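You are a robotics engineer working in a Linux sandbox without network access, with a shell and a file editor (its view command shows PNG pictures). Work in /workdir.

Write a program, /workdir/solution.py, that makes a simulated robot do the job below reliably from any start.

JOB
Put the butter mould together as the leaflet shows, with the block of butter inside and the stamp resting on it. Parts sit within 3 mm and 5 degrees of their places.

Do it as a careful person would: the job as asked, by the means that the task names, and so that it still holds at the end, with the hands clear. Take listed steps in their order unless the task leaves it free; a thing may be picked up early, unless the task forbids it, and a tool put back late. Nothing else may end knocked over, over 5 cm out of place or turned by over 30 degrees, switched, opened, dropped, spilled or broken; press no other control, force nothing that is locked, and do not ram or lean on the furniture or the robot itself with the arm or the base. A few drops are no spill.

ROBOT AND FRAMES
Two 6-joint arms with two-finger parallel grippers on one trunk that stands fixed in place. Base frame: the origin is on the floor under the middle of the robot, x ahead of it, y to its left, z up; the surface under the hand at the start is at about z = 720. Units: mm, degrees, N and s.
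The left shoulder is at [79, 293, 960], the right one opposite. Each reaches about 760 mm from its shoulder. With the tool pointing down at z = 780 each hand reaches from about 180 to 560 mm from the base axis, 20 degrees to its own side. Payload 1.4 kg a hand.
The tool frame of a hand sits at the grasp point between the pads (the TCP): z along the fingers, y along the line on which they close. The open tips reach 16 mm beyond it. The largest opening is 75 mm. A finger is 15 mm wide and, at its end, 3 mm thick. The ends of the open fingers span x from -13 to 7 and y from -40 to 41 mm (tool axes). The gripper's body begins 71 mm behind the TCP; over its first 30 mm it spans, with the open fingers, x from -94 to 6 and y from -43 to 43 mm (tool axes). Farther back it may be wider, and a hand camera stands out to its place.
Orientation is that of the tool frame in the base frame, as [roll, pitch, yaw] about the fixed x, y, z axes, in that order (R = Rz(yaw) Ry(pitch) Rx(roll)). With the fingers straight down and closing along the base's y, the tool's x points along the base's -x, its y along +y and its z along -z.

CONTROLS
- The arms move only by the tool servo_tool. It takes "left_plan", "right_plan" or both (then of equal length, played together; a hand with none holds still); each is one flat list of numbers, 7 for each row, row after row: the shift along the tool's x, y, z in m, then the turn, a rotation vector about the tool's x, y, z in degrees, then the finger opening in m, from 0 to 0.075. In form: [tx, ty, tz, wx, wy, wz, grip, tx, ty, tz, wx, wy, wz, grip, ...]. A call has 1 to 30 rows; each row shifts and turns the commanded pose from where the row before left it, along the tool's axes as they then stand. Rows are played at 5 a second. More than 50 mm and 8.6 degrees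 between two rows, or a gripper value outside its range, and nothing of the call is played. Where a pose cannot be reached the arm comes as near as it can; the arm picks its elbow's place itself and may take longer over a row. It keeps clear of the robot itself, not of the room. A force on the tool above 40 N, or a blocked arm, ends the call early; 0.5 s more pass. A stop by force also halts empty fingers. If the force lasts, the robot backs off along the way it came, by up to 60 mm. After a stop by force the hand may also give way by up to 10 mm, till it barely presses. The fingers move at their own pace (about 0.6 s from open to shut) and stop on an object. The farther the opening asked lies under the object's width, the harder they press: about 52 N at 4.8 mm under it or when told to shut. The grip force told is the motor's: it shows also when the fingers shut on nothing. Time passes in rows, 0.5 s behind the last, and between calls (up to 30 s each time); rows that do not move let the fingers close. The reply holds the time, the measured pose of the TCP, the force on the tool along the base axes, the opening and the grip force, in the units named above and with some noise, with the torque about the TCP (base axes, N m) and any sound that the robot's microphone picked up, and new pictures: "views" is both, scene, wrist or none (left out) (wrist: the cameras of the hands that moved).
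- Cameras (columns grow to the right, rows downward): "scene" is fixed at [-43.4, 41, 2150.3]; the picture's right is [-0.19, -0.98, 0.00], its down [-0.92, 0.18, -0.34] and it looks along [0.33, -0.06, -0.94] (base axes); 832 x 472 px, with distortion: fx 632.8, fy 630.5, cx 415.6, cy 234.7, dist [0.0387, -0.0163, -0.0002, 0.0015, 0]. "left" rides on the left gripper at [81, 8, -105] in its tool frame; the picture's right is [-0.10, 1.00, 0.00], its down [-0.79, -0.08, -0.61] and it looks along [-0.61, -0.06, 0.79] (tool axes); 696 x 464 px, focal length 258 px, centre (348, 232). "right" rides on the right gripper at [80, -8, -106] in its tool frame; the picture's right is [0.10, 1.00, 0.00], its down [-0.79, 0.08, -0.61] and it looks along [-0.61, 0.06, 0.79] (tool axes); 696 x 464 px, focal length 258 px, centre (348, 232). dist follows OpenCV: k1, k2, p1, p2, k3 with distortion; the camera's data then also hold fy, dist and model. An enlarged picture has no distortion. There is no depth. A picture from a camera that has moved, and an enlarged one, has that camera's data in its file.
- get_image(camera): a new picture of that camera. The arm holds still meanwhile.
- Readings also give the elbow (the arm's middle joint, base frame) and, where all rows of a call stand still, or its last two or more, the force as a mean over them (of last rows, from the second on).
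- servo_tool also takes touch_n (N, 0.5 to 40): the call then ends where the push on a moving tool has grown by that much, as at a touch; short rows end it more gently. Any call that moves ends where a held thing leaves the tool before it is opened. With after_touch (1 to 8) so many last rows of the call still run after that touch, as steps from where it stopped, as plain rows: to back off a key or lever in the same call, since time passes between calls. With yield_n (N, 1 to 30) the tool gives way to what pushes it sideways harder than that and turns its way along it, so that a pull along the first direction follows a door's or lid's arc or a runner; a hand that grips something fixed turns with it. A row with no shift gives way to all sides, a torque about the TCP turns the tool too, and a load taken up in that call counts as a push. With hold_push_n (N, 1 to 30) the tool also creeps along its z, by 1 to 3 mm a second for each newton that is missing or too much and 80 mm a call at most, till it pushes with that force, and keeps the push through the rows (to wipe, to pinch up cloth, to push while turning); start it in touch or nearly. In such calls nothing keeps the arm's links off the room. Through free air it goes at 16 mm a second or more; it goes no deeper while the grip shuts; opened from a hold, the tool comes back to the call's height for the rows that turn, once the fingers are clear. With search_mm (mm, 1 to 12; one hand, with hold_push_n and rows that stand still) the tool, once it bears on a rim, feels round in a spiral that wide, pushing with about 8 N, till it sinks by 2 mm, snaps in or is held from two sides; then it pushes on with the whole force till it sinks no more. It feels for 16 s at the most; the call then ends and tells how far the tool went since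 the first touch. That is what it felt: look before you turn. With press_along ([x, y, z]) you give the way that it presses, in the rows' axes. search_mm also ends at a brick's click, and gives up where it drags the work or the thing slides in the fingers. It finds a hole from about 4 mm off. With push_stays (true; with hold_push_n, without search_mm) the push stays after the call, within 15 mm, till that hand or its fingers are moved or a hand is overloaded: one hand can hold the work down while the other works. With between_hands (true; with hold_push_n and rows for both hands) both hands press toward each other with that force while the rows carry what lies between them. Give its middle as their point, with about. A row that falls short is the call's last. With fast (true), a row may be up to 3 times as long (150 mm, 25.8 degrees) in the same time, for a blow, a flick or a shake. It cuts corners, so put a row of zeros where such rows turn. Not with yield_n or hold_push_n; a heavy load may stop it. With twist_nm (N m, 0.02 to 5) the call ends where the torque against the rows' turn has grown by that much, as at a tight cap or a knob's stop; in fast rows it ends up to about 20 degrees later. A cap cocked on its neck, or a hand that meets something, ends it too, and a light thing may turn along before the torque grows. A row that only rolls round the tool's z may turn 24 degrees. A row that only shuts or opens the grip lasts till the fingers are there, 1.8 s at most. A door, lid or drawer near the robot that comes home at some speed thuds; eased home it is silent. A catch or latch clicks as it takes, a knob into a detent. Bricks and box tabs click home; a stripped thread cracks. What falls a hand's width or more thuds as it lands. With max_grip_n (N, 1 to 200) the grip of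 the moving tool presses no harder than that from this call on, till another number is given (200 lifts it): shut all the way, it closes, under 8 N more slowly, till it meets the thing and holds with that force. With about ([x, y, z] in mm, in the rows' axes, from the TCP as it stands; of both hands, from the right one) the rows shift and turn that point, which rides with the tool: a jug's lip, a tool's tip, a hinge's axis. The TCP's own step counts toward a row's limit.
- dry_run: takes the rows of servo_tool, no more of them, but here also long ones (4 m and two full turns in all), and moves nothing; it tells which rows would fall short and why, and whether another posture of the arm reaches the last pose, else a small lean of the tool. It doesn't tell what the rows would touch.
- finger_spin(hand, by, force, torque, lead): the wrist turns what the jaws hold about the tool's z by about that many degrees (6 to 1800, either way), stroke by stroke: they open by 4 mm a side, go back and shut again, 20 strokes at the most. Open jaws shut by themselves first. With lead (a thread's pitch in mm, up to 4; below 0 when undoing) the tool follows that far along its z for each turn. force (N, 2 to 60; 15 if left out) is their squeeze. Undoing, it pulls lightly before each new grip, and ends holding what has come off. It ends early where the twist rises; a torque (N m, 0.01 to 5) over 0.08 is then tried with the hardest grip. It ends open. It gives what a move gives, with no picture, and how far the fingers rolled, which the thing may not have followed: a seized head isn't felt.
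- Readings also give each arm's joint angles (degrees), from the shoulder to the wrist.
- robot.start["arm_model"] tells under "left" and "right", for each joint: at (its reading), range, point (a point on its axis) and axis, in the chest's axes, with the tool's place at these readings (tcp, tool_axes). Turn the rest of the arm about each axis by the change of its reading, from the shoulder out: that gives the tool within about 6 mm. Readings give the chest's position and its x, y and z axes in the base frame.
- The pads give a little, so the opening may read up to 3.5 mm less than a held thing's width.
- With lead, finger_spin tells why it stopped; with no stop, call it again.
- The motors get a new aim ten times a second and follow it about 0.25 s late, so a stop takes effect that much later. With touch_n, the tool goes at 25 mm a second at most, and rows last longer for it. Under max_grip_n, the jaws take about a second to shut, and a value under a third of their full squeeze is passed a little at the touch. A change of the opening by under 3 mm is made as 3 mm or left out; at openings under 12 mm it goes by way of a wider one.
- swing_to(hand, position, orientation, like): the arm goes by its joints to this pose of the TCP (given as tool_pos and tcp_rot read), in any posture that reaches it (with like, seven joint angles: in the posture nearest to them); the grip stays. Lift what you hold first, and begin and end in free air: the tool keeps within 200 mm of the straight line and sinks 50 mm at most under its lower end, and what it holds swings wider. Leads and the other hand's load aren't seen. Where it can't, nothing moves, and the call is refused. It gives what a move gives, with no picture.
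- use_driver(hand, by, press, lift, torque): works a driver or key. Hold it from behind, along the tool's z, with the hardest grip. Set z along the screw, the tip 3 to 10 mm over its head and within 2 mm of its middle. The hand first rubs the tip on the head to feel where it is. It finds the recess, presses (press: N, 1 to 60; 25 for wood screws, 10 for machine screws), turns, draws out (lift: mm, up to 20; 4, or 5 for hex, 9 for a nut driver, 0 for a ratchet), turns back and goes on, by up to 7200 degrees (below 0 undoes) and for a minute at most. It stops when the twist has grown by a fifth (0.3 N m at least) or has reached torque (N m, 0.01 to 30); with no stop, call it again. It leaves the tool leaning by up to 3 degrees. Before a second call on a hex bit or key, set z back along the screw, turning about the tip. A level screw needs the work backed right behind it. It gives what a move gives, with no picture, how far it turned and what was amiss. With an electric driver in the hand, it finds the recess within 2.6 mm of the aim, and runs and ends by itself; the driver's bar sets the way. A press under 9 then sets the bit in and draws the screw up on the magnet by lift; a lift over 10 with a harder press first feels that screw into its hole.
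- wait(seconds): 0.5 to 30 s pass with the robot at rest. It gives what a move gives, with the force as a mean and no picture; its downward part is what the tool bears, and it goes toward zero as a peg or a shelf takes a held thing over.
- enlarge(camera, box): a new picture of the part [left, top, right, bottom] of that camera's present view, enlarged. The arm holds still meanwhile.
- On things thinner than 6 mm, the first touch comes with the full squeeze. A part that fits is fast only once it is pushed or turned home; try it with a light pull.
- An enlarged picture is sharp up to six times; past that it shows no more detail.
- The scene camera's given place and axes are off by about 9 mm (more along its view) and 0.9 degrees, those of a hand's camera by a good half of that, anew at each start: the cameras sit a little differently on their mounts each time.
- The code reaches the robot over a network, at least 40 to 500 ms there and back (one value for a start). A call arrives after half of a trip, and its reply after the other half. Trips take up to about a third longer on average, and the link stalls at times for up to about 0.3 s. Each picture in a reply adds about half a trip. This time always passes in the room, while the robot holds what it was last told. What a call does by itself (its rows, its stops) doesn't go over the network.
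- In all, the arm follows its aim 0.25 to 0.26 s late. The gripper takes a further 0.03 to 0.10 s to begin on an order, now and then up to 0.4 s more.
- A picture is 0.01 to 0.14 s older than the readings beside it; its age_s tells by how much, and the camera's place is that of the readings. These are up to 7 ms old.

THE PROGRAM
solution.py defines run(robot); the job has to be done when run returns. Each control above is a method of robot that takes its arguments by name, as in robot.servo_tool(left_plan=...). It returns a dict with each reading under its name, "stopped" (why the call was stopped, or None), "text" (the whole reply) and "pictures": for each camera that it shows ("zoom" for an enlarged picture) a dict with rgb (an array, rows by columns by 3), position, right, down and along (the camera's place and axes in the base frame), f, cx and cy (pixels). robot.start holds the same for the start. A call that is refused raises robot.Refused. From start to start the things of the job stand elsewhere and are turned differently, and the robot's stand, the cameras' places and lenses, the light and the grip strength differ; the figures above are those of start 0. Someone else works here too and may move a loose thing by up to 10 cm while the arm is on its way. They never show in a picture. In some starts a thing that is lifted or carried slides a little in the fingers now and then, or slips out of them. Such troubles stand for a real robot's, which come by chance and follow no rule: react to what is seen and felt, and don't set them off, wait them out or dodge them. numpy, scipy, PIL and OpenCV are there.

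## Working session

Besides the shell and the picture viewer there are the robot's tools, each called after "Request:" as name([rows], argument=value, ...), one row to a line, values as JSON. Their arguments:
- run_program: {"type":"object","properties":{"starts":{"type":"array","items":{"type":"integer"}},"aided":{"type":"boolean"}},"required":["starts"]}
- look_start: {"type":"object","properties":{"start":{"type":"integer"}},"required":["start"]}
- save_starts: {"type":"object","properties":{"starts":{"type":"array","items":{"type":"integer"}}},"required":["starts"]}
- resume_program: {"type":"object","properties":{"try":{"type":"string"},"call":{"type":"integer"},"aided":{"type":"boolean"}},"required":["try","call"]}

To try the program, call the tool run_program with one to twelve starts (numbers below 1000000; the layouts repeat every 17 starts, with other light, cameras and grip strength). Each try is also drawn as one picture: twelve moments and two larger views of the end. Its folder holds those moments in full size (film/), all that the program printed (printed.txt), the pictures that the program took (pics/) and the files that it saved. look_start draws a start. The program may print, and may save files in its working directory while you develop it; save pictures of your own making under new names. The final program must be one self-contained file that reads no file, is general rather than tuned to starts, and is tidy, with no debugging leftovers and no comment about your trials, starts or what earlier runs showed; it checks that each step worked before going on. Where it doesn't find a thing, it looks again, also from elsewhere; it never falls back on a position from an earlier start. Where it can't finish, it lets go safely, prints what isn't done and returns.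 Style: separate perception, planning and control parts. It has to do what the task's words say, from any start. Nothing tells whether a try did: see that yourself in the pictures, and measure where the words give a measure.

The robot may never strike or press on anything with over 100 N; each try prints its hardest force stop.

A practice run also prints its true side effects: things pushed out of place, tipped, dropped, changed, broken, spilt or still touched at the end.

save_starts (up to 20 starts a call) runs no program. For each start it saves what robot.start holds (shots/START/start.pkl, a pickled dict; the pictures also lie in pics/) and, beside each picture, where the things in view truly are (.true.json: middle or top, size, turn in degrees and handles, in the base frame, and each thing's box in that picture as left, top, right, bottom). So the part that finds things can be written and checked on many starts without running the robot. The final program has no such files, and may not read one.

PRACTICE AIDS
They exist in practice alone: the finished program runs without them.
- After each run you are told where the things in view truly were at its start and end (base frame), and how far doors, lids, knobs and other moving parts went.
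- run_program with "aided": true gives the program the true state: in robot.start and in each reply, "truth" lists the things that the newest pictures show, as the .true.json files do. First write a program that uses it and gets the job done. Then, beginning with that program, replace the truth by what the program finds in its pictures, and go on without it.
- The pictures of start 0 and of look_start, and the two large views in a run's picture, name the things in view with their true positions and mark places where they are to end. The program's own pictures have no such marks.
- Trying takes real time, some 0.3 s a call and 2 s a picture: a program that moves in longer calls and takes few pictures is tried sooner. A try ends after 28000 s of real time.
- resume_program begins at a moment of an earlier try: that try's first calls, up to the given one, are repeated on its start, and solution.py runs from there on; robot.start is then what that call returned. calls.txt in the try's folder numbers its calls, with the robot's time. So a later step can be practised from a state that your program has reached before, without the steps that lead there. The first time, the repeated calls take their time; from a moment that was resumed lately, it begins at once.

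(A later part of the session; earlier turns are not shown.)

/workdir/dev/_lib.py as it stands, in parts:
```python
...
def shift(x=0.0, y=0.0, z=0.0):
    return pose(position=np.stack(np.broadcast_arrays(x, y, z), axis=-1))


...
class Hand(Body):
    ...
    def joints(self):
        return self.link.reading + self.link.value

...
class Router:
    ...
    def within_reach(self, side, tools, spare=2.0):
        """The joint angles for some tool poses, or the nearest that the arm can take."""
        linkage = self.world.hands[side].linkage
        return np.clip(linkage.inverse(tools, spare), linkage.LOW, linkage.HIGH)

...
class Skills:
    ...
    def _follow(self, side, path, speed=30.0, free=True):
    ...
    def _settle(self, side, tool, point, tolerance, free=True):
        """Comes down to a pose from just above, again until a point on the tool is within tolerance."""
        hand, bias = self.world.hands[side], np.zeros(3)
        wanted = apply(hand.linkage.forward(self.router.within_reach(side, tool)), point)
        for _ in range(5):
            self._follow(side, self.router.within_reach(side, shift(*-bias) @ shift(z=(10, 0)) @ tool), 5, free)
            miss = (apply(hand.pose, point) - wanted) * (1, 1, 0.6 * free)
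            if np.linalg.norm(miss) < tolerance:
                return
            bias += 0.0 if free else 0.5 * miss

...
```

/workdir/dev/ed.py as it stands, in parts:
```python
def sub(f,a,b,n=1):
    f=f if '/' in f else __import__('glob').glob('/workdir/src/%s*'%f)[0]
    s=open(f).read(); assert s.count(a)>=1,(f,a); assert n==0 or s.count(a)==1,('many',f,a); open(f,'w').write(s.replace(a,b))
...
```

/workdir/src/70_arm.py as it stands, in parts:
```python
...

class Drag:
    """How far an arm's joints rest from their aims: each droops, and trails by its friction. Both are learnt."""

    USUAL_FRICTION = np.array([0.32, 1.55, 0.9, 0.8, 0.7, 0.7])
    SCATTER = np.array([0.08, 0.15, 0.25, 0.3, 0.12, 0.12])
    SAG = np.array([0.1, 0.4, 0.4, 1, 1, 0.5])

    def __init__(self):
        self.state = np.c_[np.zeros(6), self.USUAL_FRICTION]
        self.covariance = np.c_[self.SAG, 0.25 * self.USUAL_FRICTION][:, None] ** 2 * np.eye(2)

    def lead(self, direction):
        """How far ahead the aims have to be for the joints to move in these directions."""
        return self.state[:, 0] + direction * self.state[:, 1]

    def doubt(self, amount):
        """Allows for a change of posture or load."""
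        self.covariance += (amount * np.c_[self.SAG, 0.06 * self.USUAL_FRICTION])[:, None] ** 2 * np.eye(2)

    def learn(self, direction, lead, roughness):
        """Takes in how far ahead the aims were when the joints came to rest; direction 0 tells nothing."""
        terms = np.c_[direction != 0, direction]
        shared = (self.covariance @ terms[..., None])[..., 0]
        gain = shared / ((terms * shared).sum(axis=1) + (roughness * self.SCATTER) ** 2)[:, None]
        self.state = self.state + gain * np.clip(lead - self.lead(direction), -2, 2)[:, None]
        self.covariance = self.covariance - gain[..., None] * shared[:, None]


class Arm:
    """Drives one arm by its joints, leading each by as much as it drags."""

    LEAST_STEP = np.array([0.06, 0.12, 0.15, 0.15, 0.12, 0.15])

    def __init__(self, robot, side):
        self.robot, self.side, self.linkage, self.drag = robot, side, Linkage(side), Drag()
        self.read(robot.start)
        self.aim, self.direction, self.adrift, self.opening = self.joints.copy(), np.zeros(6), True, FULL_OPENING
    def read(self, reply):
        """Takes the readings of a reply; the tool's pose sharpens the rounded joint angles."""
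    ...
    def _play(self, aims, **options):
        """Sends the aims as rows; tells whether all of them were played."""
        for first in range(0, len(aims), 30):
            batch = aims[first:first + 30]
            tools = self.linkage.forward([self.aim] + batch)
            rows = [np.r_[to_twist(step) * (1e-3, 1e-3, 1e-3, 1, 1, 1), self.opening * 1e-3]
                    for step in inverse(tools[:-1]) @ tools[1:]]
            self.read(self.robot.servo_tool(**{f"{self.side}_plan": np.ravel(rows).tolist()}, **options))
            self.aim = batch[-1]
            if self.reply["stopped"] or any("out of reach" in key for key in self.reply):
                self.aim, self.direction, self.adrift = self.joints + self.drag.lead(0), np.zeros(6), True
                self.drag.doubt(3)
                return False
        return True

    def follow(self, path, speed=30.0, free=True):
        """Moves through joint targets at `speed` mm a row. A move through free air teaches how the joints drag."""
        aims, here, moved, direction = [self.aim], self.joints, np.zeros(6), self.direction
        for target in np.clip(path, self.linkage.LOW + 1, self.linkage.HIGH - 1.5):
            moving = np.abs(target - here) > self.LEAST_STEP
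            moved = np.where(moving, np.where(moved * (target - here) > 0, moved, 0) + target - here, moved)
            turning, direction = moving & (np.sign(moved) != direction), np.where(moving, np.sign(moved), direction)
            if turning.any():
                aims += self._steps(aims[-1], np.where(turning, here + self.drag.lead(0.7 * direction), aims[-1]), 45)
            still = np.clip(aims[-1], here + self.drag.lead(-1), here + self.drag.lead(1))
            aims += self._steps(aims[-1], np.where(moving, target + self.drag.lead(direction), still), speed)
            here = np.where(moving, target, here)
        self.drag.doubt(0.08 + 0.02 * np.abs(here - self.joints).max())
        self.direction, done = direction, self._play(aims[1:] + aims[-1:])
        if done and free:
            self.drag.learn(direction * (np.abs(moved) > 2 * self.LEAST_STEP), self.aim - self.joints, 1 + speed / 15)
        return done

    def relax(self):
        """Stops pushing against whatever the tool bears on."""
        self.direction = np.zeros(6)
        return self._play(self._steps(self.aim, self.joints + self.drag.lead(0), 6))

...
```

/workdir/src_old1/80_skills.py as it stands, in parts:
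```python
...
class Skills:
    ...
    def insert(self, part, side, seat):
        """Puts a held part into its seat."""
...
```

```bash
cd /workdir && cat src/30_fit.py src/35_detect.py
```

```text
# ----------------------------------------------------------------------------
# Perception
# ----------------------------------------------------------------------------

class Link:
    """An uncertain transform. Chains of links place the cameras and the parts."""

    def __init__(self, value):
        self.value, self.slots = value, None

    def matrix(self):
        return self.value

    def basis(self):
        """The twist, in the link's own frame, for a unit change of each parameter."""
        return np.eye(6)

    def moved(self, value, change):
        return value @ from_twist(change)


def chain_pose(chain):
    return functools.reduce(np.matmul, (link.matrix() for link in chain))


class Belief:
    """The joint uncertainty of all links (an error-state Kalman filter)."""

    def __init__(self):
        self.links, self.covariance = [], np.zeros((0, 0))

    def add(self, link, spread):
        link.slots = slice(6 * len(self.links), 6 * len(self.links) + 6)
        self.links.append(link)
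        self.covariance = np.pad(self.covariance, (0, 6))
        self.loosen(link, spread)
        return link

    def loosen(self, link, spread, axes=np.eye(4)):
        root = adjoint(axes) * np.asarray(spread, float)
        self.covariance[link.slots, link.slots] += root @ root.T

    def reset(self, link, value):
        link.value = value
        self.covariance[link.slots, :] = self.covariance[:, link.slots] = 0

    def save(self):
        return [link.value for link in self.links], self.covariance.copy()

    def restore(self, saved, change=None):
        self.covariance = saved[1].copy()
        for link, value in zip(self.links, saved[0]):
            link.value = value if change is None else link.moved(value, change[link.slots])

    def jacobian(self, chain):
        """How the end of a chain twists (robot's frame) with every parameter."""
        result, frame = np.zeros((6, len(self.covariance))), np.eye(4)
        for link in chain:
            frame = frame @ link.matrix()
            result[:, link.slots] += adjoint(frame) @ link.basis()
        return result

    def spread(self, chain, other):
        """The standard deviations of one chain's end against another's, in its own frame."""
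        relative = adjoint(inverse(chain_pose(chain))) @ (self.jacobian(chain) - self.jacobian(other))
        return np.sqrt(np.diag(relative @ self.covariance @ relative.T))

    def sighted(self, chain, camera, spread):
        """Notes that a chain's end lies within `spread` mm of the camera's sight line to where it is believed to be."""
        origin = chain_pose(chain)[:3, 3]
        ray = origin - chain_pose(camera)[:3, 3]
        relative = adjoint(shift(*-origin))[:3] @ (self.jacobian(chain) - self.jacobian(camera))
        rows = (np.eye(3) - np.outer(ray, ray) / (ray @ ray)) @ relative
        shared = rows @ self.covariance
        self.covariance = self.covariance - shared.T @ np.linalg.solve(shared @ rows.T + spread ** 2 * np.eye(3), shared)


class Body:
    """A shape at the end of a chain of links."""

    def __init__(self, name, shape, link):
        self.name, self.shape, self.link, self.parent = name, shape, link, None

    @property
    def chain(self):
        return (self.parent.chain if self.parent else []) + [self.link]

    @property
    def pose(self):
        return chain_pose(self.chain)


class View:
    """An undistorted picture, taken by the camera at the end of a chain."""

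    def __init__(self, camera, picture, chain):
        self.camera, self.chain, rgb = camera, chain, np.ascontiguousarray(picture["rgb"])
        self.focal = np.array([picture["f"], picture.get("fy", picture["f"])], float)
        self.centre = np.array([picture["cx"], picture["cy"]], float) - 0.5
        if np.any(picture.get("dist", 0)):
            matrix = np.vstack([np.c_[np.diag(self.focal), self.centre], (0, 0, 1)])
            rgb = cv2.undistort(rgb, matrix, np.array(picture["dist"], float))
        self.size = np.array(rgb.shape[1::-1])
        self.image = cv2.GaussianBlur(rgb.astype(np.float32), (0, 0), 0.7)

    @property
    def pose(self):
        return chain_pose(self.chain)

    def pixels(self, in_camera):
        return in_camera[..., :2] / np.maximum(in_camera[..., 2:], 1) * self.focal + self.centre

    def project(self, points):
        return self.pixels(apply(inverse(self.pose), points))

    def shows(self, pixels, margin=0):
        return ((pixels >= margin) & (pixels <= self.size - 1 - margin)).all(axis=-1)

    def colours(self, pixels):
        pixels = pixels.astype(np.float32)
        return cv2.remap(self.image, pixels[..., 0], pixels[..., 1], cv2.INTER_LINEAR, borderMode=cv2.BORDER_REPLICATE)


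def hidden(points, eye, solids):
    """Which points are behind one of the solids, each a pose and its boxes."""
    result = np.zeros(len(points), bool)
    for frame, boxes in solids:
        local = inverse(frame)
        ends, start = apply(local, points), apply(local, eye)
        hull = np.array([[boxes[:, 0].min(axis=0), boxes[:, 1].max(axis=0)]])
        suspects = np.flatnonzero(~result & rays_blocked(hull, start, ends))
        if len(suspects):
            result[suspects] = rays_blocked(boxes, start, ends[suspects])
    return result


class EdgeSamples:
    """The visible edge points of some bodies, and how they move across their edges in a picture."""

    def __init__(self, belief, view, bodies, solids):
        camera, camera_jacobian = view.pose, belief.jacobian(view.chain)
        parts = [self._of_body(view, camera, body, solids, belief.jacobian(body.chain) - camera_jacobian)
                 for body in bodies]
        self.owner = np.concatenate([np.full(len(part[0]), i) for i, part in enumerate(parts)])
        self.pixel, self.normal, self.jacobian, self.outline, self.noise = map(np.concatenate, zip(*parts))

    @staticmethod
    def _of_body(view, camera, body, solids, twist_jacobian):
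        shape, frame, eye = body.shape, body.pose, camera[:3, 3]
        to_camera = inverse(camera) @ frame
        index, points, outline = shape.edges_from(apply(inverse(frame), eye))
        outward = (shape.face_a + shape.face_b)[index]
        keep = view.shows(view.pixels(apply(to_camera, points)), 3) & (outline | (shape.radius == 0))
        keep[keep] = ~hidden(apply(frame, (shape.points[index] + 0.05 * outward)[keep]), eye, solids)
        index, points, outline, outward = index[keep], points[keep], outline[keep], outward[keep]
        seen = apply(to_camera, points)
        pixel = view.pixels(seen)
        tangent = view.pixels(apply(to_camera, points + 0.1 * shape.along[index])) - pixel
        normal = tangent[:, ::-1] * (1, -1) / (np.linalg.norm(tangent, axis=1, keepdims=True) + 1e-9)
        beside = view.pixels(apply(to_camera, points + 0.1 * outward)) - pixel
        normal *= np.where((beside * normal).sum(1) < 0, -1, 1)[:, None]
        slope = normal * view.focal / seen[:, 2:]
        gradient = np.c_[slope, -(slope * seen[:, :2]).sum(1) / seen[:, 2]]
        by_twist = np.c_[gradient, np.radians(np.cross(seen, gradient))]
        # The samples of one edge share its error, so each counts for less the more there are.
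        shared = 0.15 ** 2 + ((0.08 + 0.1 * shape.radius) * view.focal[0] / seen[:, 2]) ** 2
        noise = 0.4 ** 2 + shared * np.bincount(shape.edge[index], minlength=1)[shape.edge[index]]
        return pixel, normal, by_twist @ adjoint(inverse(camera)) @ twist_jacobian, outline, noise

    def peaks(self, view, reach, step):
        """Strengths and exact offsets of the picture's edges on a line across each sample."""
        offsets = step * np.arange(-math.ceil(reach / step) - 2, math.ceil(reach / step) + 3)
        line = self.pixel[:, None] + offsets[None, :, None] * self.normal[:, None]
        tangent = self.normal[:, None, ::-1] * (1, -1)
        profile = sum(view.colours(line + t * tangent) for t in (-1.5, 0, 1.5)) / 3
        contrast = np.linalg.norm(profile[:, 2:] - profile[:, :-2], axis=2) / (2 * step)
        before, here, after = contrast[:, :-2], contrast[:, 1:-1], contrast[:, 2:]
        is_peak = (here > before) & (here >= after) & view.shows(line[:, 2:-2], 1)
        strength = is_peak * np.clip((here / (25 + profile[:, 2:-2].mean(axis=2)) - 0.015) / 0.06, 0, 1)
        exact = offsets[2:-2] + is_peak * step * 0.5 * (before - after) / np.minimum(before - 2 * here + after, -1e-9)
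        return strength.astype(np.float32), exact.astype(np.float32)


def search_edges(samples, view, root, rng):
    """Tries many shifts that the belief allows and lets each slide to the nearest edges; gives the best."""
    left, scale, right = np.linalg.svd(samples.jacobian @ root, full_matrices=False)
    count = len(samples.pixel)
    rank = int(np.clip((scale > 0.3 * math.sqrt(count)).sum(), 1, 12))
    motion = (left[:, :rank] * scale[:rank]).astype(np.float32)
    typical = np.percentile(np.linalg.norm(motion, axis=1), 70)
    strength, exact = samples.peaks(view, np.clip(3 * typical + 4, 6, 150), 1.0)
    strength *= np.where(samples.outline, 1.0, 0.6)[:, None].astype(np.float32)
    middle, rows = strength.shape[1] // 2, np.arange(count)
    products = (motion[:, :, None] * motion[:, None, :]).reshape(count, -1)
    guesses = rng.normal(size=(int(np.clip(60 * typical, 40, 900)), rank)).astype(np.float32)
    guesses[0] = 0
    evidence = min(0.3, 60 / count)
    for width in np.geomspace(max(1.2, 0.3 * typical), 1.2, 5):
        kernel = np.exp(-0.5 * (np.arange(-math.ceil(3 * width), math.ceil(3 * width) + 1) / width) ** 2)[None]
        mass, moment = (cv2.filter2D(a, -1, kernel, borderType=cv2.BORDER_CONSTANT) for a in (strength, strength * exact))
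        target, trust = moment / np.maximum(mass, 1e-4), mass / (mass + 0.3)
        for _ in range(3):
            cells = np.clip(np.rint(guesses @ motion.T).astype(int) + middle, 0, 2 * middle)
            weights = trust[rows, cells] * (evidence / width ** 2)
            normal = (weights @ products).reshape(-1, rank, rank) + np.eye(rank)
            guesses = np.linalg.solve(normal, ((weights * target[rows, cells]) @ motion)[..., None])[..., 0].astype(np.float32)
        cells = np.clip(np.rint(guesses @ motion.T).astype(int) + middle, 0, 2 * middle)
        score = 2 * evidence * trust[rows, cells].sum(axis=1) - 0.5 * (guesses ** 2).sum(axis=1)
        guesses = guesses[np.argsort(-score)[:max(20, len(guesses) // 2)]]
    return guesses[0] @ right[:rank]


def fit_edges(belief, view, bodies, solids, rng):
    """Updates the belief so that the bodies' edges lie on the picture's.

    Returns, for each body, the share of its visible edges that the picture bears out, and their number of samples.
    """
    prior = belief.save()
    values, vectors = np.linalg.eigh(belief.covariance)
    root = vectors * np.sqrt(np.maximum(values, 0))
    change = np.zeros(len(root))
    for stage, reach in enumerate((None, 5, 3, 2, 1.5)):
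        samples = EdgeSamples(belief, view, bodies, solids())
        if len(samples.pixel) < 12:
            belief.restore(prior)
            return [(0.0, 0)] * len(bodies)
        if reach is None:
            change = search_edges(samples, view, root, rng)
        else:
            strength, exact = samples.peaks(view, reach, 0.5)
            best = (strength * np.exp(-0.5 * (exact / (0.6 * reach)) ** 2)).argmax(axis=1)
            strength, offset = (a[np.arange(len(best)), best] for a in (strength, exact))
            motion, step = samples.jacobian @ root, np.zeros(len(root))
            for _ in range(3):
                miss = offset - motion @ step
                weights = strength / samples.noise / (1 + (miss / (0.3 * reach)) ** 2) ** 2
                information = (motion.T * weights) @ motion + np.eye(len(root))
                step = np.linalg.solve(information, motion.T @ (weights * offset) - change)
            change = change + step
        belief.restore(prior, root @ change)
    belief.covariance = root @ np.linalg.solve(information, root.T)
    borne_out = (strength > 0.15) & (np.abs(offset - motion @ step) < 1.0)
    counts = np.where(samples.outline, 1.0, 0.3 + 0.7 * borne_out)
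    owned = [samples.owner == i for i in range(len(bodies))]
    return [(borne_out[own].sum() / max(counts[own].sum(), 1), int(own.sum())) for own in owned]


def groove_evidence(view, place, solids):
    """How strongly a view shows a side board's grooves on the face where its model has them; negative for the other.

    Each probe is a line of points across a groove's place, on a face or on the top edge, with plain wood at both ends.
    """
    spots = [(3.5, 70, 0, 1)] * 3 + [(6, z, 1, 0) for z in range(25, 70, 10)]
    probes = [([(x + step, sign * y, z) for step in (-9.5, -2.5, 0, 2.5, 9.5)], (0, sign * out, up), -sign)
              for x in (52, -52) for sign in (1, -1) for y, z, out, up in spots]
    eye, total = view.pose[:3, 3], 0.0
    for points, normal, vote in probes:
        points = apply(place, points)
        pixels, ray = view.project(points), eye - points[2]
        if (ray @ place[:3, :3] @ normal > 0.35 * np.linalg.norm(ray) and np.linalg.norm(pixels[0] - pixels[-1]) > 16
                and view.shows(pixels).all() and not hidden(points, eye, solids).any()):
            light = np.log(view.colours(pixels[None])[0].mean(axis=1) + 10)
            contrast = np.abs(light[1:-1, None] - light[[0, -1]]).min(axis=1).max()
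            total += vote * np.clip(contrast / 0.14 - 1, -1, 1)
    return total
class ColourMaps:
    """How well each pixel of a view fits each material, from 0 to 1."""

    TO_FEATURES = np.array([[0.2, 0.25, 0.05], [1, -1, 0], [0, 0.8, -0.8]], np.float32).T

    def __init__(self, view, solids):
        self.view = view
        gain = np.float32(TABLE_COLOUR / self._table_colour(solids))
        features = (view.image * gain) @ self.TO_FEATURES
        fits = [self._likelihood(features, material, 255 * gain) for material in MATERIALS]
        rivals = [np.max(fits[1:], axis=0)] + [fits[0]] * (len(fits) - 1)
        maps = [fit / (fit + rival + 4e-4) for fit, rival in zip(fits, rivals)]
        self.plain = self.maps = np.pad(maps, ((0, 0), (1, 1), (1, 1)), constant_values=0.3)

    def _table_colour(self, solids):
        points = np.array(list(itertools.product(range(300, 650, 8), range(-450, 350, 8), [TABLE + 1])))
        pixels = self.view.project(points)
        bare = self.view.shows(pixels) & ~hidden(points, self.view.pose[:3, 3], solids)
        return np.median(self.view.colours(pixels[bare][None])[0], axis=0) if bare.sum() > 50 else np.array(TABLE_COLOUR)

    def _likelihood(self, features, material, brightest):
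        shades, nearest = np.minimum(np.float32(material.shades), brightest) @ self.TO_FEATURES, np.float32(np.inf)
        for light, dark in zip(shades, shades[1:]):
            offset, step = features - light, dark - light
            offset -= np.clip(offset @ step / (step @ step + 1), 0, 1)[..., None] * step
            nearest = np.minimum(nearest, np.einsum("...i,...i", offset, offset))
        return (1 + nearest / (8 * material.scatter ** 2)) ** -5 / material.scatter ** 2

    def discount(self, solids):
        """Lets the pixels that known solids cover count for less."""
        covered = np.zeros(self.plain.shape[1:], np.uint8)
        for frame, boxes in solids:
            for corners in apply(inverse(self.view.pose) @ frame, box_corners(boxes)):
                if corners[:, 2].min() > 20:
                    cv2.fillConvexPoly(covered, cv2.convexHull(np.int32(self.view.pixels(corners) + 1.5)), 1)
        self.maps = self.plain * np.float32(1 - 0.5 * covered)
        self.maps[0, covered > 0] = 0.6

    def cells(self, places, points):
        pixels = self.view.pixels(apply(inverse(self.view.pose) @ places, points))
        return tuple(np.moveaxis(np.clip(pixels + 1.5, 0, self.view.size + 1).astype(np.int32), -1, 0)[::-1])


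class Template:
    """Groups of points of one material each: in some things that stand together (kind, pose), and round them.

    Round them the table should show, and their own material should not.
    """

    def __init__(self, members, rng):
        def within(boxes, count):
            picks = np.array(boxes)[rng.integers(len(boxes), size=count)]
            return rng.uniform(picks[:, 0], picks[:, 1])

        groups, eyes = [], apply(turn("z", np.arange(0, 360, 45)), [(600, 0, 1000)])[:, 0]
        for kind, place in members:
            shape, others = kind.shape, [(frame, one.shape.solid) for one, frame in members if frame is not place]
            inset = (shape.points - 4 * (shape.face_a + shape.face_b))[shape.convex]
            points = rng.permutation(apply(place, np.vstack([rng.choice(inset, 135), within(shape.boxes, 75)])))
            points = points[np.mean([hidden(points, eye, others) for eye in eyes], axis=0) < 0.3]
            if len(points) > 50:
                groups.append((kind.material, points[:70]))
            if kind.marks:
                groups.append((kind.marks[0], apply(place, within(kind.marks[1], 30))))
        corners = np.vstack([apply(place, kind.shape.corners) for kind, place in members])
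        ground = within([(corners.min(axis=0) - 18, corners.max(axis=0) + 18)], 3000) * (1, 1, 0)
        gaps = np.min([box_distance(kind.shape.boxes, apply(inverse(place), ground)) for kind, place in members], axis=0)
        ring = ground[(gaps > 7) & (gaps < 16)]
        groups += [(TABLE_TOP, ring[:40]), (groups[0][0], ring[40:80])]
        self.points = np.vstack([points for _, points in groups])
        self.materials = np.array([MATERIALS.index(material) for material, points in groups for _ in points])
        self.groups = np.repeat(np.eye(len(groups)), [len(points) for _, points in groups], axis=0)
        self.weights = np.r_[np.full(len(groups) - 2, 0.65 / (len(groups) - 2)), 0.12, 0.23]
        self.inside, self.unwanted = ~self.groups[:, -2:].any(axis=1), self.groups[:, -1]

    def _score(self, values, picks):
        """The groups' mean fits, multiplied so that each of them has to be there."""
        groups, values = self.groups[picks], np.abs(self.unwanted[picks] - values)
        return np.exp(np.log((values @ groups + 0.6) / (groups.sum(axis=0) + 1)) @ self.weights)

    def likely_places(self, colours, rng):
        """Where on the table the things may be: pairs of a score and a pose."""
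        def scores(guesses, picks=slice(None)):
            places = shift(guesses[..., 0], guesses[..., 1], TABLE) @ turn("z", guesses[..., 2])
            return self._score(colours.maps[(self.materials[picks], *colours.cells(places, self.points[picks]))], picks)

        grid = np.stack(np.meshgrid(np.arange(100, 1000, 12.0), np.arange(-800, 700, 12.0), 0), axis=-1).reshape(-1, 3)
        grid[:, 2] = rng.uniform(0, 360, len(grid))
        grid = grid[np.argsort(-scores(grid, self.inside))[:1200], None] + np.outer(np.arange(0, 360, 15), (0, 0, 1))
        grid, seeds = grid.reshape(-1, 3), np.zeros((0, 3))
        for guess in grid[np.argsort(-scores(grid, slice(None, None, 2)))[:3000]]:
            if len(seeds) < 24 and (np.abs((guess - seeds + 180) % 360 - 180) > (30, 30, 25)).any(axis=1).all():
                seeds = np.vstack([seeds, guess])
        for step in (10, 8, 6, 4, 3, 2):
            guesses = seeds[:, None] + step * np.vstack([np.zeros(3), rng.normal(size=(60, 3))])
            seeds = guesses[np.arange(len(seeds)), scores(guesses).argmax(axis=1)]
        return [(score, shift(x, y, TABLE) @ turn("z", yaw)) for score, (x, y, yaw) in zip(scores(seeds), seeds)]

    def match(self, colours, place, own, others):
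        """The score at one place, from the points that no solid hides; None if most are out of sight."""
        view, points = colours.view, apply(place, self.points) + (0, 0, 1)
        eye, inside = view.pose[:3, 3], self.inside
        seen = view.shows(view.project(points)) & ~hidden(points, eye, others) & (inside | ~hidden(points, eye, own))
        if seen[inside].mean() < 0.5:
            return None
        return self._score(colours.plain[(self.materials[seen], *colours.cells(place, self.points[seen]))], seen)
```

```bash
cd /workdir && cat src/40_world.py; cat dev/harness.py
```

```text
class JointLink(Link):
    """An arm. Its value is how far the true joint angles lie from the readings."""

    def __init__(self, linkage, reading):
        super().__init__(np.zeros(6))
        self.linkage, self.reading = linkage, reading

    def matrix(self):
        return self.linkage.forward(self.reading + self.value)

    def basis(self):
        return self.linkage.jacobian(self.reading + self.value)

    def moved(self, value, change):
        return value + change


class Hand(Body):
    """What is believed about one arm and its fingers."""

    def __init__(self, side, link):
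        super().__init__(side, None, link)
        self.linkage, self.width = link.linkage, FULL_OPENING

    @property
    def joints(self):
        return self.link.reading + self.link.value

    def solids(self, with_camera=True):
        *links, _, tool = self.linkage.frames(self.joints)
        gripper = finger_boxes(self.width) + HAND_BODY + (HAND_CAMERA if with_camera else [])
        return [(frame, link[None]) for frame, link in zip(links, ARM_LINKS)] + [(tool, np.array(gripper))]


# How freely a thing can shift (mm) and turn (degrees) where it is.
LYING = np.array([1, 1, 0.05, 0.02, 0.02, 0.6])
LEANING = np.array([1, 1, 1, 1.5, 1.5, 1])
RACKED = np.array([1.5, 0.6, 0.15, 0.8, 0.15, 0.4])


class Thing(Body):
    """A thing of the job. Its parent is the hand, rack or base that bears it; None for the table."""

    def __init__(self, kind, link):
        super().__init__(kind.name, kind.shape, link)
        self.kind, self.freedom, self.lost, self.seat, self.groove_votes = kind, LYING, True, None, 0.0

    @property
    def root(self):
        return self.parent if isinstance(self.parent, Thing) else self

    @property
    def solid(self):
        return self.pose, self.shape.solid

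    @property
    def corners(self):
        return apply(self.pose, self.shape.corners)

    @property
    def pivot(self):
        """The axes, in its own frame, to which its freedom refers."""
        if isinstance(self.parent, Hand):
            return inverse(self.link.value) @ shift(*PAD)
        return np.eye(4) if self.parent else pose(self.link.value[:3, :3].T)


def nearest_rest(kind, place):
    return max(kind.rests, key=lambda rest: (place @ inverse(rest))[2, 2])


def lying_pose(kind, place):
    """The pose on the table into which a thing sinks from a pose just over it."""
    rest = nearest_rest(kind, place)
    level = place @ inverse(rest)
    return shift(level[0, 3], level[1, 3], TABLE) @ turn("z", heading(level)) @ rest


def camera_pose(picture):
    left, _, right = np.linalg.svd(np.array([picture["right"], picture["down"], picture["along"]], float).T)
    return pose(left @ right, picture["position"])


class World:
    """Where the things, the hands and the cameras are believed to be."""

    JOINT_ERROR = np.array([0.8, 1.2, 1.5, 2.2, 2.2, 2.2])
    GOOD_FIT, SURE_FIT, CLEAR_FIT, PLAIN_FIT = 0.5, 0.68, 0.75, 0.82
    FINEST_PIXEL = 0.28

    def __init__(self, robot, arms):
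        self.robot, self.belief, self.rng = robot, Belief(), np.random.default_rng(0)
        pictures = robot.start["pictures"]
        chains = {"scene": [self.belief.add(Link(camera_pose(pictures["scene"])), (8, 8, 16, 1, 1, 1))]}
        self.hands, self.things, self.ground = {}, [], np.zeros((0, 3))
        for side, arm in arms.items():
            link = self.belief.add(JointLink(arm.linkage, arm.joints), self.JOINT_ERROR)
            mount = Link(inverse(link.matrix()) @ camera_pose(pictures[side]))
            self.hands[side], chains[side] = Hand(side, link), [link, self.belief.add(mount, (4, 4, 7, 0.4, 0.4, 0.4))]
        self.cameras = {name: View(name, pictures[name], chain) for name, chain in chains.items()}
        for kind in (BASE, LONG_RACK, SHORT_RACK, HOOP, LEAFLET, BUTTER, STAMP, SLAB):
            thing = self._add(kind)
            if kind in RACKS:
                board, spacing = RACKS[kind]
                for sign in (1, -1):
                    self.put(self._add(board), thing, shift(0, sign * spacing, RACK_FLOOR), RACKED, 1.5)
        self.base = self.all(BASE)[0]

    # What is where

    def _add(self, kind):
        self.things.append(Thing(kind, self.belief.add(Link(np.eye(4)), np.zeros(6))))
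        return self.things[-1]

    def all(self, kind):
        return [thing for thing in self.things if thing.kind is kind]

    def known(self):
        return [thing for thing in self.things if not thing.root.lost]

    def lost(self):
        return [thing for thing in self.things if thing.lost]

    def borne_by(self, body):
        return [thing for thing in self.things if thing.parent is body]

    def held(self):
        return next((thing for thing in self.things if isinstance(thing.parent, Hand)), None)

    def known_near(self, thing):
        """The other things that can show in a close picture of one."""
        return [one for one in self.known() if one is not thing and np.linalg.norm((one.pose - thing.pose)[:3, 3]) < 180]

    def family(self, thing):
        """A thing with what it stands in, and whatever else stands in that."""
        return [thing.root] + self.borne_by(thing.root)

    def loose_parts(self):
        """The parts that are not in their seats, in the order of the steps."""
        return [part for kind in STEPS for part in self.all(kind) if part.seat is None]

    def open_seats(self, kind):
        taken = [part.seat for part in self.all(kind)]
        return [index for index, seat in enumerate(kind.fit.seats) if not any(a is b for a in seat for b in taken)]

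    def solids(self, without=()):
        return [thing.solid for thing in self.known() if thing not in without]

    def occluders(self, camera, without=()):
        return self.solids(without) + [solid for side, hand in self.hands.items() for solid in hand.solids(side != camera)]

    def put(self, thing, parent, place, freedom, doubt=1.0):
        """Notes that a thing now lies at about `place` in its parent's frame."""
        thing.parent, thing.freedom, thing.lost, thing.seat = parent, np.asarray(freedom), False, None
        thing.shape = thing.kind.shape
        if thing.kind.soft and isinstance(parent, Hand):
            thing.shape = thing.shape.squeezed(np.abs(place[1, :3]).argmax(), parent.width)
        self.belief.reset(thing.link, place)
        self.loosen(thing, doubt)

    def put_in_seat(self, part, seat):
        self.put(part, self.base, seat, part.kind.fit.slack)
        part.seat = seat

    def lose(self, thing):
        thing.parent, thing.lost, thing.seat = None, True, None
        for member in self.family(thing):
            member.groove_votes = 0.0

    def loosen(self, thing, factor):
        self.belief.loosen(thing.link, factor * thing.freedom, thing.pivot)

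    def jostle(self, thing, factor):
        """Allows for a thing having been pushed about, along with what is seated in it."""
        self.loosen(thing.root, factor)
        for member in self.borne_by(thing.root):
            if member.seat is None:
                self.loosen(member, 0.5)
            else:
                self.put_in_seat(member, member.seat)

    def follow_arm(self, arm, strained):
        """Takes an arm's new readings; the joints' errors change with its posture and its load."""
        hand = self.hands[arm.side]
        travel = np.abs(arm.joints - hand.link.reading)
        if travel.max() > 0.15:
            share = 0.1 + 0.1 * strained + 0.004 * (travel + travel.max())
            self.belief.loosen(hand.link, self.JOINT_ERROR * np.minimum(share, 0.6))
        hand.link.reading, hand.width = arm.joints, arm.width

    def note_ground(self):
        """Remembers where things have stood: between those places the table is known to be."""
        corners = np.vstack([self.ground] + [thing.corners for thing in self.known() if thing.parent is None])
        self.ground = corners[corners[:, 2] < TABLE + 15]

    # Pictures

    def whole_view(self, camera):
        return View(camera, self.robot.get_image(camera=camera)["pictures"][camera], self.cameras[camera].chain)

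    def close_view(self, camera, points, margin):
        """A new view, enlarged on some points with `margin` mm round them; None if they are out of sight."""
        whole = self.cameras[camera]
        seen = apply(inverse(whole.pose), points)
        pixels, pixel_size = whole.pixels(seen), max(np.median(seen[:, 2]), 50) / whole.focal[0]
        pad = 4 + margin / pixel_size
        low, high = np.maximum(pixels.min(axis=0) - pad, 0), np.minimum(pixels.max(axis=0) + pad, whole.size)
        if (high - low).min() < 8 or seen[:, 2].max() < 50:
            return None
        size = np.maximum(high - low, whole.size * np.clip(self.FINEST_PIXEL / pixel_size, 1 / 6, 1))
        low = np.clip((low + high - size) / 2, 0, whole.size - size)
        reply = self.robot.enlarge(camera=camera, box=[int(edge) for edge in np.r_[low, low + size]])
        return View(camera, reply["pictures"]["zoom"], whole.chain)

    def calibrate(self, view):
        """Finds how a hand's camera sits on its mount, from the fingers that it sees."""
        hand, prior = self.hands[view.camera], self.belief.save()
        fingers = Body("fingers", FingerOutline(hand.width), hand.link)
        (share, _), = fit_edges(self.belief, view, [fingers], list, self.rng)
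        if share < self.SURE_FIT:
            self.belief.restore(prior)
        self.belief.loosen(view.chain[1], (0.3, 0.3, 0.4, 0.1, 0.1, 0.1))
        return share >= self.SURE_FIT

    def _fit_once(self, view, things):
        supports, prior = {}, self.belief.save()
        while things:
            results = fit_edges(self.belief, view, things, lambda: self.occluders(view.camera), self.rng)
            supports.update({thing: share if count >= 15 else None for thing, (share, count) in zip(things, results)})
            good = [thing for thing in things if supports[thing] is None or supports[thing] >= self.GOOD_FIT]
            if len(good) == len(things):
                break
            self.belief.restore(prior)
            things = good
        return supports

    def fit(self, view, things):
        """Fits things to a view. Gives each one's support, or None where too little of it is in sight.

        Things that fit badly get a second chance with more freedom.
        """
        self.belief.loosen(view.chain[-1], (0.05, 0.05, 0.05, 0.02, 0.02, 0.02))
        prior = self.belief.save()
        supports = self._fit_once(view, things)
        doubtful = [thing for thing in things if supports[thing] is not None and supports[thing] < self.SURE_FIT]
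        if doubtful:
            first = self.belief.save()
            self.belief.restore(prior)
            for thing in doubtful:
                self.loosen(thing, 5)
            if view.camera in self.hands:
                self.belief.loosen(view.chain[0], 0.3 * self.JOINT_ERROR)
            second = self._fit_once(view, things)
            gains = {thing: (second[thing] or 0) - support for thing, support in supports.items() if support is not None}
            if sum(gains.values()) > 0.15 and any((second[thing] or 0) > self.SURE_FIT for thing in doubtful):
                return second
            self.belief.restore(first)
        return supports

    def look(self, camera, things, focus=None):
        """Takes a close picture of some things and brings the belief up to date with it."""
        doubt = max(self.belief.spread(thing.chain, self.cameras[camera].chain)[:3].max() for thing in things)
        focus = np.vstack([thing.corners for thing in things]) if focus is None else focus
        view = self.close_view(camera, focus, 8 + 2 * doubt)
        if view is None:
            return dict.fromkeys(things)
        supports = self.fit(view, things)
        for thing in things:
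            if thing.kind is SIDE_BOARD and thing is not self.held() and (supports[thing] or 0) > self.GOOD_FIT:
                self._check_grooves(view, thing)
        return supports

    def _check_grooves(self, view, board):
        """Turns a side board's model round if the pictures, taken together, show the grooves on its other face."""
        board.groove_votes += groove_evidence(view, board.pose, self.occluders(view.camera, [board]))
        if board.groove_votes < -2:
            board.groove_votes *= -1
            self.put(board, board.parent, board.link.value @ turn("z", 180), board.freedom)

    # Searching

    def colour_views(self, cameras):
        return [ColourMaps(self.whole_view(camera), self.occluders(camera)) for camera in cameras]

    def _template(self, thing, rest):
        return Template([(thing.kind, rest)] + [(one.kind, one.link.value) for one in self.borne_by(thing)], self.rng)

    def _candidates(self, thing, pictures):
        """What the colours of some pictures suggest for a lost thing: pairs of a picture and a pose, the best first."""
        ranked, distinct = [], []
        for colours in pictures:
            colours.discount(self.occluders(colours.view.camera))
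        for rest in thing.kind.rests:
            template = self._template(thing, rest)
            ranked += [(score - 0.05 * (rest is not thing.kind.rests[0]), (colours, place @ rest))
                       for colours in pictures for score, place in template.likely_places(colours, self.rng) if score > 0.5]
        for _, candidate in sorted(ranked, key=lambda pair: -pair[0]):
            outline = apply(candidate[1], thing.shape.corners)
            if all(np.linalg.norm(outline[:, None] - seen, axis=2).min(axis=1).max() > 15
                   for seen, earlier in distinct if earlier[0] is candidate[0]):
                distinct.append((outline, candidate))
        return [candidate for _, candidate in distinct]

    def _rating(self, thing, colours, supports):
        """How well the edges and the colours of a picture bear out a thing on the table; None if it is out of sight."""
        family, rest = self.family(thing), nearest_rest(thing.kind, thing.pose)
        shares = [supports[member] for member in family if supports[member] is not None]
        match = self._template(thing, rest).match(colours, thing.pose @ inverse(rest), [member.solid for member in family],
                                                  self.occluders(colours.view.camera, family))
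        return math.sqrt(np.mean(shares) * match) if shares and match is not None else None

    def _try_place(self, thing, source, place, freedom, pictures):
        """Fits a thing to all pictures, beginning at a place that one of them suggests; rates the outcome."""
        family, ratings = self.family(thing), []
        self.put(thing, None, place, freedom, 5)
        self.belief.loosen(thing.link, (80, 80, 0, 0, 0, 4), thing.pivot)
        self.belief.sighted(thing.chain, source.view.chain, 5 + np.ptp(thing.shape.corners) / 60)
        for colours in sorted(pictures, key=lambda picture: picture is not source):
            prior = self.belief.save()
            rating = self._rating(thing, colours, self._fit_once(colours.view, family))
            ratings += [] if rating is None else [rating]
            if not ratings or ratings[0] < self.GOOD_FIT:
                return 0.0
            if colours is not source and (rating or 0) < self.SURE_FIT:
                self.belief.restore(prior)
        room = clearance(placed_balls(thing.pose, thing.shape.balls), self.solids(family))
        return (sum(ratings) + 0.5 * self.SURE_FIT) / (len(ratings) + 0.5) if room > -6 else 0.0

    def find(self, thing, pictures, least=SURE_FIT):
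        """Looks for a lost thing in pictures of one moment, and checks the find on a close one."""
        may_lean = thing.kind is BUTTER or thing.kind is LEAFLET
        freedoms = (LEANING,) if may_lean else (LYING, LEANING) if thing.kind.fit else (LYING,)
        prior, trials = self.belief.save(), []
        for freedom, (source, place) in itertools.product(freedoms, self._candidates(thing, pictures)[:6]):
            rating = self._try_place(thing, source, place, freedom, pictures)
            trials.append((rating, source.view.camera, freedom, self.belief.save()))
            self.belief.restore(prior)
            if rating > self.PLAIN_FIT:
                break
        for rating, camera, thing.freedom, state in sorted(trials, key=lambda trial: -trial[0])[:2]:
            self.belief.restore(state)
            if rating > least and (self.look(camera, self.family(thing))[thing] or 0) > self.GOOD_FIT:
                return True
        self.belief.restore(prior)
        self.lose(thing)
        return False

    def _line_up(self, colours):
        """Fits a picture to the known things and rates them. If they don't fit, what was learnt of the arm is dropped."""
        view, known = colours.view, self.known()
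        for last_try in (view.camera not in self.hands, True):
            prior, supports = self.belief.save(), self.fit(view, known)
            ratings = {thing: self._rating(thing, colours, supports) for thing in known if thing.parent is None}
            ratings = {thing: rating for thing, rating in ratings.items() if rating is not None}
            if ratings and np.percentile(list(ratings.values()), 75) > self.CLEAR_FIT:
                return ratings
            self.belief.restore(prior)
            if last_try or not ratings:
                return {}
            self.belief.reset(view.chain[0], np.zeros(6))
            self.belief.loosen(view.chain[0], self.JOINT_ERROR)

    def survey(self):
        """Checks the known things and finds what it can. The scene camera's plain finds line the other cameras up."""
        pictures = self.colour_views(self.cameras)
        for thing in self.lost():
            if thing.kind in (BASE, HOOP, *RACKS):
                self.find(thing, pictures[:1], self.CLEAR_FIT)
        ratings = [self._line_up(colours) for colours in pictures]
        for thing in self.known():
            if max((each[thing] for each in ratings if thing in each), default=1) < self.GOOD_FIT:
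                self.lose(thing)
        for thing in self.lost():
            self.find(thing, pictures)
        return pictures
import pickle,time,os,traceback
np.set_printoptions(precision=1,suppress=True,linewidth=200)
LOG=open('log.txt','w',buffering=1); COUNT=[0]; CALLS=[0]; STATE={'t':0,'truth':{}}
def log(*a): print('[%d %.0fs]'%(CALLS[0],STATE['t']),*a,file=LOG)
NAMES={'base':'butter mould base','side board':'grooved side board','end board':'dark end board','hoop':'mould hoop','butter':'block of cold butter','stamp':'butter stamp','slab':'butter slab','long rack':'long board rack','short rack':'short board rack'}
SHORT={'base':'B','side board':'S','end board':'E','hoop':'H','butter':'Bu','stamp':'St','slab':'Sl','long rack':'LR','short rack':'SR','leaflet':'Lf'}
class Spy:
    def __init__(s,r): s._r=r; s.start=r.start; s.Refused=r.Refused
    def __getattr__(s,n):
        f=getattr(s._r,n)
        def g(**k):
            if CALLS[0]>=globals().get('MAXCALLS',700): raise Enough()
            CALLS[0]+=1; out=f(**k); STATE['t']=out.get('time_s',STATE['t'])
            if out.get('truth'): STATE['truth']=out['truth']
            if out.get('stopped') or any('out of reach' in x for x in out): log('STOP',n,out.get('stopped'),[(x,out[x]) for x in out if 'reach' in x])
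            snd=[(x,out[x]) for x in out if 'sound' in x or 'heard' in x or 'micro' in x]
            if snd: log('SOUND',snd)
            return out
        return g
def truth_error(w,th):
    T=[t for t in STATE['truth'] if t['name']==NAMES.get(th.name)]; B=[t for t in STATE['truth'] if t['name']==NAMES['base']]
    if not T: return ''
    mid=lambda x:apply(x.pose,(x.shape.corners.min(0)+x.shape.corners.max(0))/2)
    c=mid(th); t=min(T,key=lambda t:np.linalg.norm(c-t['centre'])); e=c-t['centre']
    if B and th is not w.base and not w.base.lost and np.linalg.norm(c-mid(w.base))<170: return '<%.0f,%.0f,%.0f>'%tuple(e-(mid(w.base)-B[0]['centre']))
    return '(%.0f,%.0f,%.0f)'%tuple(e)
def overlay(world,view,bodies,text):
    im=np.clip(view.image,0,255).astype(np.uint8)[...,::-1].copy(); bodies=[b for b in bodies if not b.root.lost]
    if bodies:
        for u in EdgeSamples(world.belief,view,bodies,world.occluders(view.camera)).pixel: cv2.circle(im,tuple(np.int32(u*16)),12,(255,255,0),-1,cv2.LINE_AA,4)
    cv2.rectangle(im,(0,0),(8*len(text),18),(0,0,0),-1); cv2.putText(im,text,(4,14),0,0.45,(255,255,255),1)
    cv2.imwrite('ov_%03d.jpg'%COUNT[0],im,[cv2.IMWRITE_JPEG_QUALITY,80])
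def wrap(cls,name,before=None,after=None):
    f=getattr(cls,name)
    def g(self,*a,**k):
        if before: before(self,*a,**k)
        try: r=f(self,*a,**k)
        except Mishap as e:
            if not getattr(e,'logged',0): e.logged=1; log('MISHAP',e,'in',name)
            raise
        if after: after(self,r,*a,**k)
        return r
    setattr(cls,name,g)
import io,zlib,base64
def known_objects():
    table={}
    for n,v in list(globals().items()):
        if isinstance(v,type) and v.__module__==World.__module__ or n in('Carry','Holds'): table['c:'+n]=v
        if isinstance(v,Kind):
            table['k:'+v.name]=v; table['s:'+v.name]=v.shape
            if v.fit:
                for i,seat in enumerate(v.fit.seats):
                    for j,p in enumerate(seat): table['p:%s:%d:%d'%(v.name,i,j)]=p
    return table
def dumps(obj,keep=None):
    ids={id(v):k for k,v in known_objects().items()}
    class P(pickle.Pickler):
        def persistent_id(s,o):
            if isinstance(o,Spy): return 'robot'
            if isinstance(o,np.ndarray) and o.ndim==3 and o.size>200000:
                return ('img',cv2.imencode('.png',np.clip(o+.5,0,255).astype(np.uint8))[1].tobytes()) if o is keep else 'none'
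            return ids.get(id(o))
    b=io.BytesIO(); P(b,4).dump(obj); return zlib.compress(b.getvalue(),1)
def loads(data,robot=None):
    table=dict(known_objects(),robot=robot,none=None)
    class U(pickle.Unpickler):
        def persistent_load(s,k): return cv2.imdecode(np.frombuffer(k[1],np.uint8),1).astype(np.float32) if isinstance(k,tuple) else table[k]
    return U(io.BytesIO(zlib.decompress(data))).load()
DUMPS=[0]
def before_fit(self,view,bodies): STATE['before']=self.belief.save()
def after_fit(self,sup,view,bodies):
    if globals().get('DUMPALL') or DUMPS[0]<30 and any(v is not None and v<0.68 and (b.seat is None or v<0.5) for b,v in sup.items()):
        DUMPS[0]+=1; now=self.belief.save(); self.belief.restore(STATE['before'])
        open('fit_%03d.pkl'%(COUNT[0]+1),'wb').write(dumps((self,view,bodies,STATE['truth']),view.image)); self.belief.restore(now)
    COUNT[0]+=1; s=' '.join('%s=%s'%(SHORT[b.name],'-' if v is None else '%.2f'%v) for b,v in sup.items())
    overlay(self,view,bodies,f'{COUNT[0]} {view.camera} {s}')
    log('   look',COUNT[0],view.camera[0],s,' '.join(SHORT[b.name]+truth_error(self,b) for b in (bodies[:1]+bodies[1:][-1:]) if truth_error(self,b)))
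wrap(World,'fit',before=before_fit,after=after_fit)
wrap(World,'find',after=lambda s,r,th,*a:log(' find',th.name,r,th.pose[:3,3] if r else '','%.0f tilt %.0f'%(heading(th.pose),tilt(th.pose)) if r else '',truth_error(s,th) if r else ''))
def after_survey(self,pics):
    for p in pics: COUNT[0]+=1; overlay(self,p.view,self.known(),f'{COUNT[0]} survey {p.view.camera}')
    log(' survey',COUNT[0],'lost',[t.name for t in self.lost()])
wrap(World,'survey',after=after_survey)
wrap(World,'_check_grooves',before=lambda s,v,b:STATE.update(votes=b.groove_votes,ev=groove_evidence(v,b.pose,s.occluders(v.camera,[b]))),after=lambda s,r,v,b:b.seat is None and log('     grooves',v.camera[0],s.things.index(b),'%.1f %+.1f'%(STATE['votes'],STATE['ev'])))
wrap(World,'calibrate',after=lambda s,r,v:log('calibrate',v.camera,r))
def show(c):
    if c is None or c.thing is None: return str(c and 'NO WAY')
    return '%s %s cost %.1f %s %s'%(c.thing.name,c.side,c.cost,'' if c.taken is None else to_twist(c.taken@DOWN),'SEAT %s'%c.seat[:2,3] if c.seat is not None else 'TABLE %s %s'%(c.place[:2,3],offset(c.place,c.thing.pose)))
wrap(Planner,'next_carry',after=lambda s,r:log('=== PLAN',show(r)))
wrap(Planner,'onward',after=lambda s,r,*a,**k:log('=== ONWARD',show(r)))
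wrap(Skills,'take',after=lambda s,r,c:log(' taken, width',s.held_width,'in hand',to_twist(c.held@c.thing.link.value)))
def rel(s,r,side,part,seat): log('  REL',to_twist(inverse(seat)@inverse(s.world.base.pose)@part.pose),'base',s.world.base.pose[:2,3],'%.1f'%heading(s.world.base.pose))
wrap(Skills,'_see_mould',after=rel)
for n in ('_land','_feel_along','let_go','_check_seated','rise','deliver'): wrap(Skills,n,before=lambda s,*a,n=n,**k:log(' >',n))
wrap(Skills,'_push_home',after=lambda s,r,*a:log(' > push_home',r))
wrap(Skills,'_check_seated',after=lambda s,r,p,*a:log(' SEATED',p.name))
wrap(Skills,'travel'); wrap(Job,'_advance',before=lambda s:open('state_%03d.pkl'%CALLS[0],'wb').write(dumps((s,CALLS[0],COUNT[0]))))
MOVES=[]
def before_follow(s,path,speed=30.0,free=True,**k): MOVES.append(dict(side=s.side,path=np.array(path),speed=speed,free=free,q0=s.joints.copy(),aim0=s.aim.copy(),droop=s.drag.state.T.ravel().copy(),dir0=s.direction.copy()))
def after_follow(s,r,*a,**k): MOVES[-1].update(call=CALLS[0],q=s.joints.copy(),aim=s.aim.copy(),dir=s.direction.copy(),done=r,force=s.reply[s.side+'_contact_force'],torque=s.reply[s.side+'_ft_torque'],width=s.width,by=[f.name for f in traceback.extract_stack() if f.name not in('g','_follow','after_follow')][-2:])
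wrap(Arm,'follow',before=before_follow,after=after_follow)
class Enough(BaseException): pass
_run=run
def run(robot):
    t=time.time()
    try:
        if 'RESUME' in globals():
            job,CALLS[0],COUNT[0]=loads(base64.b64decode(RESUME),Spy(robot)); job.run()
        else: _run(Spy(robot))
    except Enough: print('ENOUGH')
    except Exception: log(traceback.format_exc()); print('CRASH',traceback.format_exc()[-600:])
    pickle.dump(MOVES,open('moves.pkl','wb')); log('END real %.0f s'%(time.time()-t))
```

```bash
cd /workdir && cat dev/ed.py && cat > /tmp/e.py <<'EOF'
import sys; sys.path.insert(0,'dev')
from ed import *
s=open('src/70_arm.py').read()
a=s.index('class Drag:'); b=s.index('class Arm:')
s=s[:a]+'''class Drag:
    """How far an arm's joints rest from their aims: each droops, and trails by its friction. Both are learnt."""

    USUAL_FRICTION = np.array([0.32, 1.55, 0.9, 0.8, 0.7, 0.7])
    SCATTER = np.array([0.08, 0.15, 0.25, 0.3, 0.12, 0.12])
    SAG = np.array([0.1, 0.25, 0.3, 0.7, 0.7, 0.4])

    def __init__(self):
        self.state = np.c_[np.zeros(6), self.USUAL_FRICTION]
        self.covariance = np.c_[self.SAG, 0.25 * self.USUAL_FRICTION][:, None] ** 2 * np.eye(2)

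    @staticmethod
    def _terms(joints, direction):
        """What droop and friction count for; the shoulder's friction grows as the arm leans out."""
        load = np.array([1, 0.75 + 0.65 * math.sin(math.radians(joints[1])), 1, 1, 1, 1])
        return np.c_[np.ones(6), direction * load]

    def aim(self, joints, direction=0):
        """The aims that bring the joints to some angles, if they get there moving in these directions."""
        return joints + (self.state * self._terms(joints, direction)).sum(axis=1)

    def doubt(self, amount):
        """Allows for a change of posture or load."""
        self.covariance += (amount * np.c_[self.SAG, 0.1 * self.USUAL_FRICTION])[:, None] ** 2 * np.eye(2)

    def learn(self, joints, direction, aim, roughness):
        """Takes in where the joints came to rest for some aims; direction 0 tells nothing."""
        terms = self._terms(joints, direction) * (direction != 0)[:, None]
        shared = (self.covariance @ terms[..., None])[..., 0]
        gain = shared / ((terms * shared).sum(axis=1) + (roughness * self.SCATTER) ** 2)[:, None]
        self.state = self.state + gain * np.clip(aim - self.aim(joints, direction), -2, 2)[:, None]
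        self.covariance = self.covariance - gain[..., None] * shared[:, None]


'''+s[b:]
open('src/70_arm.py','w').write(s)
sub('70',"self.joints + self.drag.lead(0), np.zeros(6), True","self.drag.aim(self.joints), np.zeros(6), True")
sub('70',"here + self.drag.lead(0.7 * direction)","self.drag.aim(here, 0.7 * direction)")
sub('70',"here + self.drag.lead(-1), here + self.drag.lead(1))","self.drag.aim(here, -1), self.drag.aim(here, 1))")
sub('70',"target + self.drag.lead(direction)","self.drag.aim(target, direction)")
sub('70',"self.joints + self.drag.lead(0), 6))","self.drag.aim(self.joints), 6))")
sub('70',"""        self.drag.doubt(0.08 + 0.02 * np.abs(here - self.joints).max())
        self.direction, done = direction, self._play(aims[1:] + aims[-1:])
        if done and free:
            self.drag.learn(direction * (np.abs(moved) > 2 * self.LEAST_STEP), self.aim - self.joints, 1 + speed / 15)
""","""        self.drag.doubt(0.08 + 0.02 * np.abs(here - self.joints).max())
        start, self.direction, done = self.joints, direction, self._play(aims[1:] + aims[-1:])
        if done and free:
            stirred, short = direction * (self.joints - start) > 0.05, direction * (here - self.joints) > 0
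            telling = (np.abs(moved) > 2 * self.LEAST_STEP) & (stirred | short)
            self.drag.learn(self.joints, direction * telling, self.aim, 1 + (speed / 15) ** 2)
""")
sub('80',"""        for _ in range(5):
            self._follow(side, self.router.within_reach(side, shift(*-bias) @ shift(z=(10, 0)) @ tool), 5, free)
""","""        for again in range(5):
            path = self.router.within_reach(side, shift(*-bias) @ shift(z=(10, 0)) @ tool)
            if again:
                self._follow(side, path[:1], 5)
            self._follow(side, path, 5, free)
""")
EOF
python3 /tmp/e.py; grep -n "lead(" src/*.py; cat dev/brief.sh dev/span.sh; cat dev/moves.py
```

```text
def sub(f,a,b,n=1):
    f=f if '/' in f else __import__('glob').glob('/workdir/src/%s*'%f)[0]
    s=open(f).read(); assert s.count(a)>=1,(f,a); assert n==0 or s.count(a)==1,('many',f,a); open(f,'w').write(s.replace(a,b))
def cut(f,a,b,new):
    """replace from a up to (not including) b"""
    f=f if '/' in f else __import__('glob').glob('/workdir/src/%s*'%f)[0]
    s=open(f).read(); i=s.index(a); j=s.index(b,i) if b else len(s); open(f,'w').write(s[:i]+new+s[j:])
#!/bin/bash
# brief log: plans, mishaps, results
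grep -E "===|MISHAP|SEATED|STOP|SOUND|taken|push_home False|survey|END|Error" $1/log.txt | cut -c1-170
#!/bin/bash
# span.sh rundir from to
awk -v a=$2 -v b=$3 '{n=substr($1,2)+0} n>=a && n<=b' $1/log.txt | cut -c1-${4:-135}
import sys,pickle; sys.path.insert(0,'/workdir/dev')
from offline import *
M=pickle.load(open(sys.argv[1]+'/moves.pkl','rb')); lo,hi=(int(x) for x in sys.argv[2:4]) if len(sys.argv)>2 else (0,9999)
f=lambda a,p='%5.1f':' '.join(p%x for x in a)
for m in M:
    if 'q' not in m or not lo<=m['call']<=hi: continue
    L=Linkage(m['side']); t=m['path'][-1]; e=(L.forward(m['q'])-L.forward(t))[:3,3]
    print(m['call'],m['by'][-1][:7].ljust(7),'F' if m['free'] else 'c','err',f(m['q']-t),'|xyz',f(e),'|dir',''.join('-0+'[int(d)+1] for d in m['dir']),'|aim-q',f(m['aim']-m['q']),'|dr',f(m['droop']))
```

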